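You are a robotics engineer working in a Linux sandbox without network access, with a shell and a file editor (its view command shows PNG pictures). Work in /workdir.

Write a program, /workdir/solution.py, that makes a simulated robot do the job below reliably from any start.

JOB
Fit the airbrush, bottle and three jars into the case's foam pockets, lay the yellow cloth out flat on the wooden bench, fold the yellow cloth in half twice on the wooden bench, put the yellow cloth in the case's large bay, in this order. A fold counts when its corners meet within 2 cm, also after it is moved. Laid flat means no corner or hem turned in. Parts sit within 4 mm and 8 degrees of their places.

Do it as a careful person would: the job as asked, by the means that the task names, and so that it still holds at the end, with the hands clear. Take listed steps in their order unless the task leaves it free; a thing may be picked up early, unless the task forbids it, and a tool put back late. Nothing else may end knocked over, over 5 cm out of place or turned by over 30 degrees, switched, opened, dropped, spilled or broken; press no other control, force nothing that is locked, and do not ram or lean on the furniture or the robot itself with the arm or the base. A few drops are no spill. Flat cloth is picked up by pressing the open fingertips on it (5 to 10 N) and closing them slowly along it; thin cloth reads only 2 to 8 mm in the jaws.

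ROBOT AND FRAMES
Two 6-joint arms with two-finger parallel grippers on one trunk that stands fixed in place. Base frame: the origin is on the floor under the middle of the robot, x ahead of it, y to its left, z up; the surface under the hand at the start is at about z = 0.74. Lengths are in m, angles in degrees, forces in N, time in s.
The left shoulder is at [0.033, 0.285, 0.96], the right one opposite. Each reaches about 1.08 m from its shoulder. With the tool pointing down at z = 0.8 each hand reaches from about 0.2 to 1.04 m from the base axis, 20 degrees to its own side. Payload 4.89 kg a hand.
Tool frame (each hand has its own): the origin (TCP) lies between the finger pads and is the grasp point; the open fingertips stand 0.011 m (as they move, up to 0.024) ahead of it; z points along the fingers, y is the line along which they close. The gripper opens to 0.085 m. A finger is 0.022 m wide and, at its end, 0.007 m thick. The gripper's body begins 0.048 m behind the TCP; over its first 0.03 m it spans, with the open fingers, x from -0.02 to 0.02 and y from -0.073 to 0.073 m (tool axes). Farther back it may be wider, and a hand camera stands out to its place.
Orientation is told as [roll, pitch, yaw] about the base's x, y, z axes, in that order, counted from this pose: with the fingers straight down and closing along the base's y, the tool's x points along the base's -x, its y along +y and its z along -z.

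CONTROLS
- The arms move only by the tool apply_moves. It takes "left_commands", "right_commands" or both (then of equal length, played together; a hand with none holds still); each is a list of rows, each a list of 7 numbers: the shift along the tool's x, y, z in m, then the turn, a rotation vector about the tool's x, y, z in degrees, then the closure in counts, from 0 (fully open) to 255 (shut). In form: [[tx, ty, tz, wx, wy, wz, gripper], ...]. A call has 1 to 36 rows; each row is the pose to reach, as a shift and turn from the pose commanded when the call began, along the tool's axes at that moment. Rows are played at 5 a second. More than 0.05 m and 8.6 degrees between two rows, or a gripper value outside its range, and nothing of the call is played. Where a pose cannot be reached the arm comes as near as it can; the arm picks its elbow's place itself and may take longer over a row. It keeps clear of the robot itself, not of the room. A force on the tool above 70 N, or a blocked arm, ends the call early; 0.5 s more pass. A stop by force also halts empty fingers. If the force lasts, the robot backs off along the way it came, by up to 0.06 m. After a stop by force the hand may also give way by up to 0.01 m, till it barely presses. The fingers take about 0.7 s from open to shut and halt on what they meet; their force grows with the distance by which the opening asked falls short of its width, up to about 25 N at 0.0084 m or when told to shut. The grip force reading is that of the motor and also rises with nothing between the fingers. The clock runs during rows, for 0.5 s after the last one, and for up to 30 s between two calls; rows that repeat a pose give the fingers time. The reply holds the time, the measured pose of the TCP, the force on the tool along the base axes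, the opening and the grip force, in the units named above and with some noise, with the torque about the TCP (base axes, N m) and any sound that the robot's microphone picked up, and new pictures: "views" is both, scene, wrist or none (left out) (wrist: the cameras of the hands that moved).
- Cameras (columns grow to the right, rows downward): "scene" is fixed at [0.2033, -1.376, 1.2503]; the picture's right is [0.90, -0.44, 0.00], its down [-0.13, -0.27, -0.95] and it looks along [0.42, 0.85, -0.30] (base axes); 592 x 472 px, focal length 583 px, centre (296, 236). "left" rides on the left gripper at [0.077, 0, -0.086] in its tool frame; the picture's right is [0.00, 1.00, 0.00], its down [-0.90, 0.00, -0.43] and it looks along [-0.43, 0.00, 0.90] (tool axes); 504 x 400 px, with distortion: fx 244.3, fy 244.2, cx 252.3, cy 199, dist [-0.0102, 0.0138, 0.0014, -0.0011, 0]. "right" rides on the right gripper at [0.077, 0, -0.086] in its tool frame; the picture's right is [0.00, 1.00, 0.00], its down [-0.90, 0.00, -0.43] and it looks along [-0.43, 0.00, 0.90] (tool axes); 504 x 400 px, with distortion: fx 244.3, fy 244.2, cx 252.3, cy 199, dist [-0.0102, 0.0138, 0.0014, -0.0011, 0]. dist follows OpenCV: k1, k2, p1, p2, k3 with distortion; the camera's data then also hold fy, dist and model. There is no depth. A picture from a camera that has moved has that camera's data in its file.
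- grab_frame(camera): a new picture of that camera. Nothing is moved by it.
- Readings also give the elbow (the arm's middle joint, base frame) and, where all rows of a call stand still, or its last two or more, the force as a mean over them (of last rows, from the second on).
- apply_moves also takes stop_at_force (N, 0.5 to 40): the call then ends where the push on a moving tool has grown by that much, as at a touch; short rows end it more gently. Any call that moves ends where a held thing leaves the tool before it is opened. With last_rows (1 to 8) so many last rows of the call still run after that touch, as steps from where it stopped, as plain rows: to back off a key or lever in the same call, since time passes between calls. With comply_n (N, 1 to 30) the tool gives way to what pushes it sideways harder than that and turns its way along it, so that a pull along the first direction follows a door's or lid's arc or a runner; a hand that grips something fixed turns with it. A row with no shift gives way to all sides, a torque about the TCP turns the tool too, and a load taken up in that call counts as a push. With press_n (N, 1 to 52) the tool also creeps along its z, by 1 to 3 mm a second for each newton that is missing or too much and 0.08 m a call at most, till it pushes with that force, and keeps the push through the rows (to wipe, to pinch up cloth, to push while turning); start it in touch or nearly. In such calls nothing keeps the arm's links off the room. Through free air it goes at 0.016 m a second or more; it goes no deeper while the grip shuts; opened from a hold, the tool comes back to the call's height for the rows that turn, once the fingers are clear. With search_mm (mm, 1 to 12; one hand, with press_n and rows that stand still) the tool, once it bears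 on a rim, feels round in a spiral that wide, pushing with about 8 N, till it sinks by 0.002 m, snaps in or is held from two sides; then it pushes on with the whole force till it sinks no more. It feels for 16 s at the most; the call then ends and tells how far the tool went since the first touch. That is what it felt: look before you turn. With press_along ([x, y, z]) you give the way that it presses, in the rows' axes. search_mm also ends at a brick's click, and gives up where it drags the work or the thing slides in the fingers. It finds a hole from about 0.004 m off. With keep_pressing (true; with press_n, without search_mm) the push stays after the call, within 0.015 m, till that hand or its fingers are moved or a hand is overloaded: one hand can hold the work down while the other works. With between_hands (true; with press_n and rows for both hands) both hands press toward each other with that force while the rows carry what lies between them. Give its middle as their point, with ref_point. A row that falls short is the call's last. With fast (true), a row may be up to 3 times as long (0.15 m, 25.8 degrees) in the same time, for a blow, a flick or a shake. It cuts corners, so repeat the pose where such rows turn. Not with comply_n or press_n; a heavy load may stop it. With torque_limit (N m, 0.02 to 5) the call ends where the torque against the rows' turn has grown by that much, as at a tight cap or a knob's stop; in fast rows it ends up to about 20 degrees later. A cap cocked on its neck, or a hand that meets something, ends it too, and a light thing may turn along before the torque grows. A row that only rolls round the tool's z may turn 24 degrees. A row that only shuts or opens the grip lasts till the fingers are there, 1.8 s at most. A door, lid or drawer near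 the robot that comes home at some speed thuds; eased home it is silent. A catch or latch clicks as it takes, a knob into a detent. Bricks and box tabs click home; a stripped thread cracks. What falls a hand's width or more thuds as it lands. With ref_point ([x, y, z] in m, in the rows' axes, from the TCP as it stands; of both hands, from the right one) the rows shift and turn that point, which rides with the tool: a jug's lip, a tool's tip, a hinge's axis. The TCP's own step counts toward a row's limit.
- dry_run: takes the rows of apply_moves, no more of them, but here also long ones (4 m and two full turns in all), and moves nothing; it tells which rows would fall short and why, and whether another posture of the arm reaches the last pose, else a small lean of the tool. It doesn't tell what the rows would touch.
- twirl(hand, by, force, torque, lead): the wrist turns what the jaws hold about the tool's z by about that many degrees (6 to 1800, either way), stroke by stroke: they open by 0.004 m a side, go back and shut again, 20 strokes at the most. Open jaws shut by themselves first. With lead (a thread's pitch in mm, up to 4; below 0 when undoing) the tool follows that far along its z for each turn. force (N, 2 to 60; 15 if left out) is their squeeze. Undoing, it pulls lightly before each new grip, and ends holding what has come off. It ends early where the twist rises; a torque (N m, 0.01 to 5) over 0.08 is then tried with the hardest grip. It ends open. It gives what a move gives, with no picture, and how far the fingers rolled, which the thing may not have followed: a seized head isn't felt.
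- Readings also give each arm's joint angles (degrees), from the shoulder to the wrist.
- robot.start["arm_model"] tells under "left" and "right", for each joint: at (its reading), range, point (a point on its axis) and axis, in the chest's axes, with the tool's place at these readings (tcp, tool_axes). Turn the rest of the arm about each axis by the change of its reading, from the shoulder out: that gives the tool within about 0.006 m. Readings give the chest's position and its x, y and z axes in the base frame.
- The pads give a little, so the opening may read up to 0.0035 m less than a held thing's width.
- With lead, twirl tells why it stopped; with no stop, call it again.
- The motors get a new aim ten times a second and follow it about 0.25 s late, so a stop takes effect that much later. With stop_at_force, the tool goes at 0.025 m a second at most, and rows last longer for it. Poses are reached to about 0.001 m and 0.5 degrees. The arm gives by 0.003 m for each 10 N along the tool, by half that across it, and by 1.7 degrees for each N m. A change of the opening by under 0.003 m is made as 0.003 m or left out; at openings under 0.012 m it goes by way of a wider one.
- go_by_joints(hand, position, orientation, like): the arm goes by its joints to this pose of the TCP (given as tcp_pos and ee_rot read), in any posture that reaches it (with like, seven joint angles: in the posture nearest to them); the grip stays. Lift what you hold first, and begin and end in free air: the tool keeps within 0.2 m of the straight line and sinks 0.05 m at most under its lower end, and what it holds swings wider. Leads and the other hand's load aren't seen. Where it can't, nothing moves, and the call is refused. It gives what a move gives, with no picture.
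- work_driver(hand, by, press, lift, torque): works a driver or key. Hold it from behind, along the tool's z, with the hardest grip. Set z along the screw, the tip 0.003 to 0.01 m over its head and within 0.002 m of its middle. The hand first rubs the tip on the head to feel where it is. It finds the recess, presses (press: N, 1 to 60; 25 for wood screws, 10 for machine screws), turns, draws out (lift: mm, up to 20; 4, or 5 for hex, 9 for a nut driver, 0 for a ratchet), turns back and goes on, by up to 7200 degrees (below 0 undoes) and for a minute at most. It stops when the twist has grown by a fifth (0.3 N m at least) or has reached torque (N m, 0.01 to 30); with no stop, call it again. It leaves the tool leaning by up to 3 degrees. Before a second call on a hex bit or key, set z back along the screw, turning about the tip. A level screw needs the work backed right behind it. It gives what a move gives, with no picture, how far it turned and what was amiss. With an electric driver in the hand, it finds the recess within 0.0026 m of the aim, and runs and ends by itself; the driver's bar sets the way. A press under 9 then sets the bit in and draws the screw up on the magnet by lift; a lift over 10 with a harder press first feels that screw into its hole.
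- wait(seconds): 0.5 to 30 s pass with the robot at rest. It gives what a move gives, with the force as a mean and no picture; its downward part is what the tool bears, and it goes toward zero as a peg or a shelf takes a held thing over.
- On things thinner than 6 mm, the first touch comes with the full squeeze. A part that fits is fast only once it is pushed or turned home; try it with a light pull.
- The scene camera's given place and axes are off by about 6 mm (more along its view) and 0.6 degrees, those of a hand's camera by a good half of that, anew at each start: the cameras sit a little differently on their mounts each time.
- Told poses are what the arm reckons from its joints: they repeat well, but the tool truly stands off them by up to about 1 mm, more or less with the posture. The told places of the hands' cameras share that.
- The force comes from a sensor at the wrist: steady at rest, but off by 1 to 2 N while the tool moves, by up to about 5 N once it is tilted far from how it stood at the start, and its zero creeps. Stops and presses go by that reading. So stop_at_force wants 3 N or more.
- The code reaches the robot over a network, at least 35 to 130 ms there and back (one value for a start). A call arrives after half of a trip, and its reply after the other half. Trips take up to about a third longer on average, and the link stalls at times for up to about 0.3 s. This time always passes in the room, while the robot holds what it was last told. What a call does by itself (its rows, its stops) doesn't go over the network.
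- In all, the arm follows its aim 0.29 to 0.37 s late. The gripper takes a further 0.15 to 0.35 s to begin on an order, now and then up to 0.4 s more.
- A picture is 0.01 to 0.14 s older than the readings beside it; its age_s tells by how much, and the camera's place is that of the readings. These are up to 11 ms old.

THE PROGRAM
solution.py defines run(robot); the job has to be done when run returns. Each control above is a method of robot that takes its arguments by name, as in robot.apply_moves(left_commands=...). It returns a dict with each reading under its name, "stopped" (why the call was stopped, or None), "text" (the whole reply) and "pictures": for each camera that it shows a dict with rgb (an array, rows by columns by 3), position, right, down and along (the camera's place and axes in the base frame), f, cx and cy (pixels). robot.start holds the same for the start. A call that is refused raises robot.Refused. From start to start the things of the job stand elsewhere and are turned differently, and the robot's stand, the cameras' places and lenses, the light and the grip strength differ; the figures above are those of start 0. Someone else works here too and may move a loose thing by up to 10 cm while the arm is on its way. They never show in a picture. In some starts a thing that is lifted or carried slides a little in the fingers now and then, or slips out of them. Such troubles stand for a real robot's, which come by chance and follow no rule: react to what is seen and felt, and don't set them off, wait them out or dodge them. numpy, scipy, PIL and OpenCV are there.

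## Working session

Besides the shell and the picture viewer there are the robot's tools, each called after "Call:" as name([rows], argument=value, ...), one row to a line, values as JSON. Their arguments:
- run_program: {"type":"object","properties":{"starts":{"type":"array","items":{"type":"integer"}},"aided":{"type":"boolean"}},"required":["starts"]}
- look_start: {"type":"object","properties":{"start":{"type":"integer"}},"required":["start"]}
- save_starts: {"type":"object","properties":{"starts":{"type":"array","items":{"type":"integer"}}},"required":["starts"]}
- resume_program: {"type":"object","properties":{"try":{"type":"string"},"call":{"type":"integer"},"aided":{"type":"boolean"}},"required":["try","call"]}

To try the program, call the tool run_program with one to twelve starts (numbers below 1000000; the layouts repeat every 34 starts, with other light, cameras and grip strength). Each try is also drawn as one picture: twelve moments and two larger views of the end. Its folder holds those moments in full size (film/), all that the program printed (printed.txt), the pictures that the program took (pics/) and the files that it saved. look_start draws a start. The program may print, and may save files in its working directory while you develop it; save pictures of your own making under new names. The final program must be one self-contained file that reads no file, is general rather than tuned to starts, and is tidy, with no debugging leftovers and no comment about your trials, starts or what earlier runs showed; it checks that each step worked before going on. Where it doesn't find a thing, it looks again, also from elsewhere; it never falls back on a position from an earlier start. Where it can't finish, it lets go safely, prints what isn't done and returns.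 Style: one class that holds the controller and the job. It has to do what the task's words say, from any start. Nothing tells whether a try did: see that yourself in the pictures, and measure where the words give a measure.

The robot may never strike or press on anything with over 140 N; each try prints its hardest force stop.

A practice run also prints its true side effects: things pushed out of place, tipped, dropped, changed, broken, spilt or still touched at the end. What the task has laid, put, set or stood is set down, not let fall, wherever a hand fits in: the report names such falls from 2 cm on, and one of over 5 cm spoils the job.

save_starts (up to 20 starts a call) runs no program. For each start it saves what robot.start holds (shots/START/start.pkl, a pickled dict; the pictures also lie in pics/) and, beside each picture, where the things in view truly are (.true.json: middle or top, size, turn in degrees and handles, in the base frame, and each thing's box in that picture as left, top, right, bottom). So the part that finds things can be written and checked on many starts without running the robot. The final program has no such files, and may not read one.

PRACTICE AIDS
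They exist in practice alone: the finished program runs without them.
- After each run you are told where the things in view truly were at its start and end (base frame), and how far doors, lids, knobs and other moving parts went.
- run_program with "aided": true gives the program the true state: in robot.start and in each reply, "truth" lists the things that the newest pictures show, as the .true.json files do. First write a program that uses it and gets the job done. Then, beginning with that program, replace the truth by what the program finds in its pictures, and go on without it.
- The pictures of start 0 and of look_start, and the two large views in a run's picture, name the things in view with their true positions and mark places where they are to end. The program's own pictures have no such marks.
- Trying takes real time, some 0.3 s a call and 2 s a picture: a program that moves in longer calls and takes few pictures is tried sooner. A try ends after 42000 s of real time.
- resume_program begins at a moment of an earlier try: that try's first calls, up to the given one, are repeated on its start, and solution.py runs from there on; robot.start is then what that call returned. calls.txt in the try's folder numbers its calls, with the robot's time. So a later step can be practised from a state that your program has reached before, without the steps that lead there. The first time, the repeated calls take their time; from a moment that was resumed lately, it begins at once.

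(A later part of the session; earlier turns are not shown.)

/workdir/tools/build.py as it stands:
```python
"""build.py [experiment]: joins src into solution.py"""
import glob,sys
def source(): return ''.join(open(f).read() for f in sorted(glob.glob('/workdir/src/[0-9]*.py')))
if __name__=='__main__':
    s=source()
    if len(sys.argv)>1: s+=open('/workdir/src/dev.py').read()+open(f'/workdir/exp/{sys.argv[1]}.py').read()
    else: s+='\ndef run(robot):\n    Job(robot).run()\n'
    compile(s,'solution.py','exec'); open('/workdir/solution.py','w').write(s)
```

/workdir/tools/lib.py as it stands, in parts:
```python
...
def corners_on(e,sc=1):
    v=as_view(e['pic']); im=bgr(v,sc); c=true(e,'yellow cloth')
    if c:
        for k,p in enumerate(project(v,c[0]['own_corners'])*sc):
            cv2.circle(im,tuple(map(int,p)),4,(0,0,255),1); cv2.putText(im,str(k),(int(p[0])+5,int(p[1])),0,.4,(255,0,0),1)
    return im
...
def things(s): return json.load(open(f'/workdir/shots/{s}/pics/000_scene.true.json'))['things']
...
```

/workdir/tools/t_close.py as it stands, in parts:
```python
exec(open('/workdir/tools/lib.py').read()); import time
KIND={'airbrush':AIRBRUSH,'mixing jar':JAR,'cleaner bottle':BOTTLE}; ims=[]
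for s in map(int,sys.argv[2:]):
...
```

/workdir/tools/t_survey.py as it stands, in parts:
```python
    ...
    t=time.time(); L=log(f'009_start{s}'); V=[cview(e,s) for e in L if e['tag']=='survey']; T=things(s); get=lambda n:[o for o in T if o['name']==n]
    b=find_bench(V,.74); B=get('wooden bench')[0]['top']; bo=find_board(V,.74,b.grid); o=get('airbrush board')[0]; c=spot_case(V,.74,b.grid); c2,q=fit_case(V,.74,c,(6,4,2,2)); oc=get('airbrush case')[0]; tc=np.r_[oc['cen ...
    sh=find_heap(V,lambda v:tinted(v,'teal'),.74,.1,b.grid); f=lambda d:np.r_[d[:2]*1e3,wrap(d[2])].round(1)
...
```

```bash
cd /workdir && cat tools/mont.py && cat > /tmp/a.py <<'E'
exec(open('/workdir/tools/lib.py').read())
for s in range(24):
    T=things(s); out=f'{s}: '
    b=[o for o in T if o['name']=='wooden bench'][0]['top']; out+=f'B({b[0]:.2f},{b[1]:.2f}) '
    for o in T:
        n=o['name']
        if n in('airbrush case','airbrush board'): out+=f"{n[9]}({o['centre'][0]:.2f},{o['centre'][1]:.2f},{o['yaw']:.0f}) "
        if n in('airbrush','mixing jar','cleaner bottle'): out+=f"{n[0].upper()}({o['centre'][0]:.2f},{o['centre'][1]:.2f},z{(o['centre'][2]-.74)*1e3:.0f},t{o['tilt']:.0f}) "
        if n=='yellow cloth': out+=f"Y({o['centre'][0]:.2f},{o['centre'][1]:.2f}) "
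    print(out.replace('0.','.'))
print([ (o['name'],{k:v for k,v in o.items() if k not in('name','box')}) for o in things(0) if o['name'] in('airbrush case','yellow cloth')])
E
python3 /tmp/a.py
```

```text
"""mont.py out cols scale files..."""
import sys,cv2,numpy as np,os
def mont(ims,cols,out,names=None):
    h=max(i.shape[0] for i in ims); w=max(i.shape[1] for i in ims)
    rows=(len(ims)+cols-1)//cols; S=np.zeros((rows*h,cols*w,3),np.uint8)
    for k,i in enumerate(ims):
        i=i.copy()
        if i.ndim==2: i=np.dstack([i]*3)
        if names: cv2.putText(i,str(names[k]),(3,14),0,.45,(255,255,255),3); cv2.putText(i,str(names[k]),(3,14),0,.45,(0,0,200),1)
        S[k//cols*h:k//cols*h+i.shape[0],k%cols*w:k%cols*w+i.shape[1]]=i
    cv2.imwrite(out,S)
if __name__=='__main__':
    sc=float(sys.argv[3]); fs=sys.argv[4:]
    ims=[cv2.imread(f) for f in fs]
    ims=[cv2.resize(i,(int(504*sc),int(400*sc)),interpolation=cv2.INTER_AREA if sc<1 else cv2.INTER_CUBIC) for i in ims]
    mont(ims,int(sys.argv[2]),sys.argv[1],[os.path.basename(f)[:-4] for f in fs])
0: B(.80,.04) c(.61,-.30,159) A(.52,.39,z15,t2) M(.48,.23,z16,t90) M(.59,.31,z31,t0) M(.60,.44,z31,t0) C(.71,.23,z19,t90) Y(.62,.07) b(.58,.39,-85) 
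1: B(.74,.10) c(.60,-.15,5) A(.44,.42,z15,t2) M(.46,.58,z16,t90) M(.56,.58,z16,t90) M(.58,.50,z31,t0) C(.53,.35,z50,t0) Y(.62,.20) b(.51,.43,-79) 
2: B(.65,.04) c(.46,-.26,-176) A(.33,.29,z15,t10) M(.48,.53,z16,t90) M(.56,.48,z31,t0) M(.61,.40,z16,t90) C(.54,.23,z19,t90) Y(.53,.08) b(.45,.39,-90) 
3: B(.69,.04) c(.52,-.25,-14) A(.42,.38,z15,t2) M(.59,.42,z31,t0) M(.53,.23,z17,t91) M(.50,.39,z31,t0) C(.67,.32,z19,t90) Y(.54,.14) b(.48,.38,-91) 
4: B(.74,.10) c(.55,-.25,-4) A(.48,.43,z15,t2) M(.59,.59,z16,t90) M(.52,.29,z16,t90) M(.55,.49,z31,t0) C(.72,.28,z19,t90) Y(.60,.13) b(.55,.43,-90) 
5: B(.84,.14) c(.65,-.16,-155) A(.62,.49,z15,t2) M(.73,.52,z31,t0) M(.78,.38,z31,t0) M(.78,.49,z31,t0) C(.68,.40,z50,t0) Y(.69,.14) b(.69,.47,-106) 
6: B(.84,.10) c(.68,-.27,177) A(.53,.45,z15,t2) M(.62,.54,z31,t0) M(.62,.29,z17,t88) M(.72,.29,z16,t90) C(.61,.42,z50,t0) Y(.64,.16) b(.60,.44,-92) 
7: B(.84,.10) c(.69,-.19,175) A(.58,.43,z15,t2) M(.69,.52,z31,t0) M(.52,.29,z16,t90) M(.66,.38,z31,t0) C(.83,.34,z20,t90) Y(.64,.17) b(.65,.43,-90) 
8: B(.65,.04) c(.47,-.16,11) A(.33,.32,z13,t11) M(.53,.53,z16,t90) M(.44,.46,z31,t0) M(.54,.24,z16,t90) C(.56,.38,z50,t0) Y(.48,.11) b(.45,.38,-87) 
9: B(.69,.10) c(.57,-.14,-1) A(.38,.43,z15,t2) M(.51,.47,z31,t0) M(.46,.39,z31,t0) M(.52,.58,z16,t90) C(.47,.26,z19,t90) Y(.61,.13) b(.45,.43,-87) 
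10: B(.84,.10) c(.68,-.23,168) A(.53,.42,z15,t2) M(.76,.38,z16,t90) M(.60,.34,z31,t0) M(.68,.57,z16,t90) C(.65,.44,z50,t0) Y(.76,.12) b(.59,.42,-91) 
11: B(.69,-.01) c(.51,-.27,-165) A(.39,.33,z15,t2) M(.62,.42,z23,t0) M(.63,.25,z23,t0) M(.51,.20,z16,t90) C(.47,.38,z50,t0) Y(.59,.01) b(.46,.34,-82) 
12: B(.84,-.01) c(.68,-.43,-158) A(.54,.31,z15,t2) M(.64,.48,z16,t90) M(.57,.47,z16,t90) M(.73,.22,z23,t0) C(.70,.35,z50,t0) Y(.69,.01) b(.60,.33,-79) 
13: B(.80,.14) c(.61,-.22,-106) A(.53,.48,z15,t2) M(.52,.64,z16,t90) M(.65,.34,z16,t90) M(.71,.54,z31,t0) C(.78,.43,z19,t90) Y(.62,.15) b(.59,.48,-90) 
14: B(.74,-.01) c(.57,-.32,-161) A(.42,.32,z14,t9) M(.58,.36,z31,t0) M(.56,.23,z31,t0) M(.65,.46,z16,t90) C(.74,.34,z20,t90) Y(.54,-.05) b(.55,.32,-93) 
15: B(.69,.10) c(.51,-.21,-87) A(.38,.41,z14,t10) M(.66,.48,z16,t90) M(.50,.58,z16,t90) M(.45,.52,z31,t0) C(.60,.29,z19,t90) Y(.49,.15) b(.50,.45,-89) 
16: B(.84,.04) c(.60,-.24,177) A(.57,.39,z15,t2) M(.63,.47,z31,t0) M(.53,.53,z16,t90) M(.80,.39,z16,t90) C(.75,.33,z50,t0) Y(.71,.03) b(.63,.39,-89) 
17: B(.74,.10) c(.58,-.25,-165) A(.43,.51,z16,t14) M(.71,.42,z16,t90) M(.47,.29,z16,t90) M(.61,.51,z31,t0) C(.59,.36,z50,t0) Y(.63,.13) b(.54,.43,-92) 
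18: B(.80,.14) c(.62,-.17,-172) A(.53,.45,z15,t2) M(.61,.47,z31,t0) M(.69,.51,z31,t0) M(.59,.56,z31,t0) C(.70,.42,z50,t0) Y(.68,.16) b(.59,.47,-66) 
19: B(.74,-.01) c(.61,-.34,173) A(.44,.26,z14,t9) M(.61,.48,z16,t90) M(.66,.48,z16,t90) M(.68,.36,z31,t0) C(.65,.16,z20,t90) Y(.62,.04) b(.56,.33,-89) 
20: B(.84,-.01) c(.62,-.29,-167) A(.54,.39,z14,t8) M(.66,.26,z31,t0) M(.75,.31,z31,t0) M(.81,.47,z16,t90) C(.73,.24,z50,t0) Y(.72,.01) b(.67,.34,-94) 
21: B(.65,.14) c(.48,-.06,10) A(.38,.51,z15,t2) M(.44,.45,z31,t0) M(.47,.58,z31,t0) M(.28,.55,z16,t90) C(.54,.48,z50,t0) Y(.48,.24) b(.44,.51,-95) 
22: B(.69,.10) c(.53,-.23,171) A(.41,.53,z14,t9) M(.51,.58,z16,t90) M(.58,.45,z31,t0) M(.34,.34,z16,t90) C(.66,.30,z20,t90) Y(.59,.11) b(.49,.43,-82) 
23: B(.69,-.01) c(.58,-.30,178) A(.37,.36,z14,t9) M(.60,.39,z31,t0) M(.34,.26,z16,t90) M(.49,.23,z31,t0) C(.69,.30,z19,t90) Y(.53,.10) b(.50,.32,-85) 
[('airbrush case', {'centre': [0.612, -0.297, 0.755], 'size': [0.24, 0.344, 0.03], 'yaw': 159.0, 'tilt': 0, 'foot_top_z': [0.74, 0.77]}), ('yellow cloth', {'centre': [0.623, 0.065, 0.765], 'corners': [[0.685, -0.051, 0.745], [0.666, 0.162, 0.755], [0.55, 0.167, 0.741], [0.623, -0.037, 0.743]], 'top_z': 0.816, 'own_corners': [[0.606, 0.04, 0.741], [0.685, -0.051, 0.745], [0.603, 0.175, 0.757], [0.582, 0.178, 0.741]], 'lies_open': 0.2})]
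```

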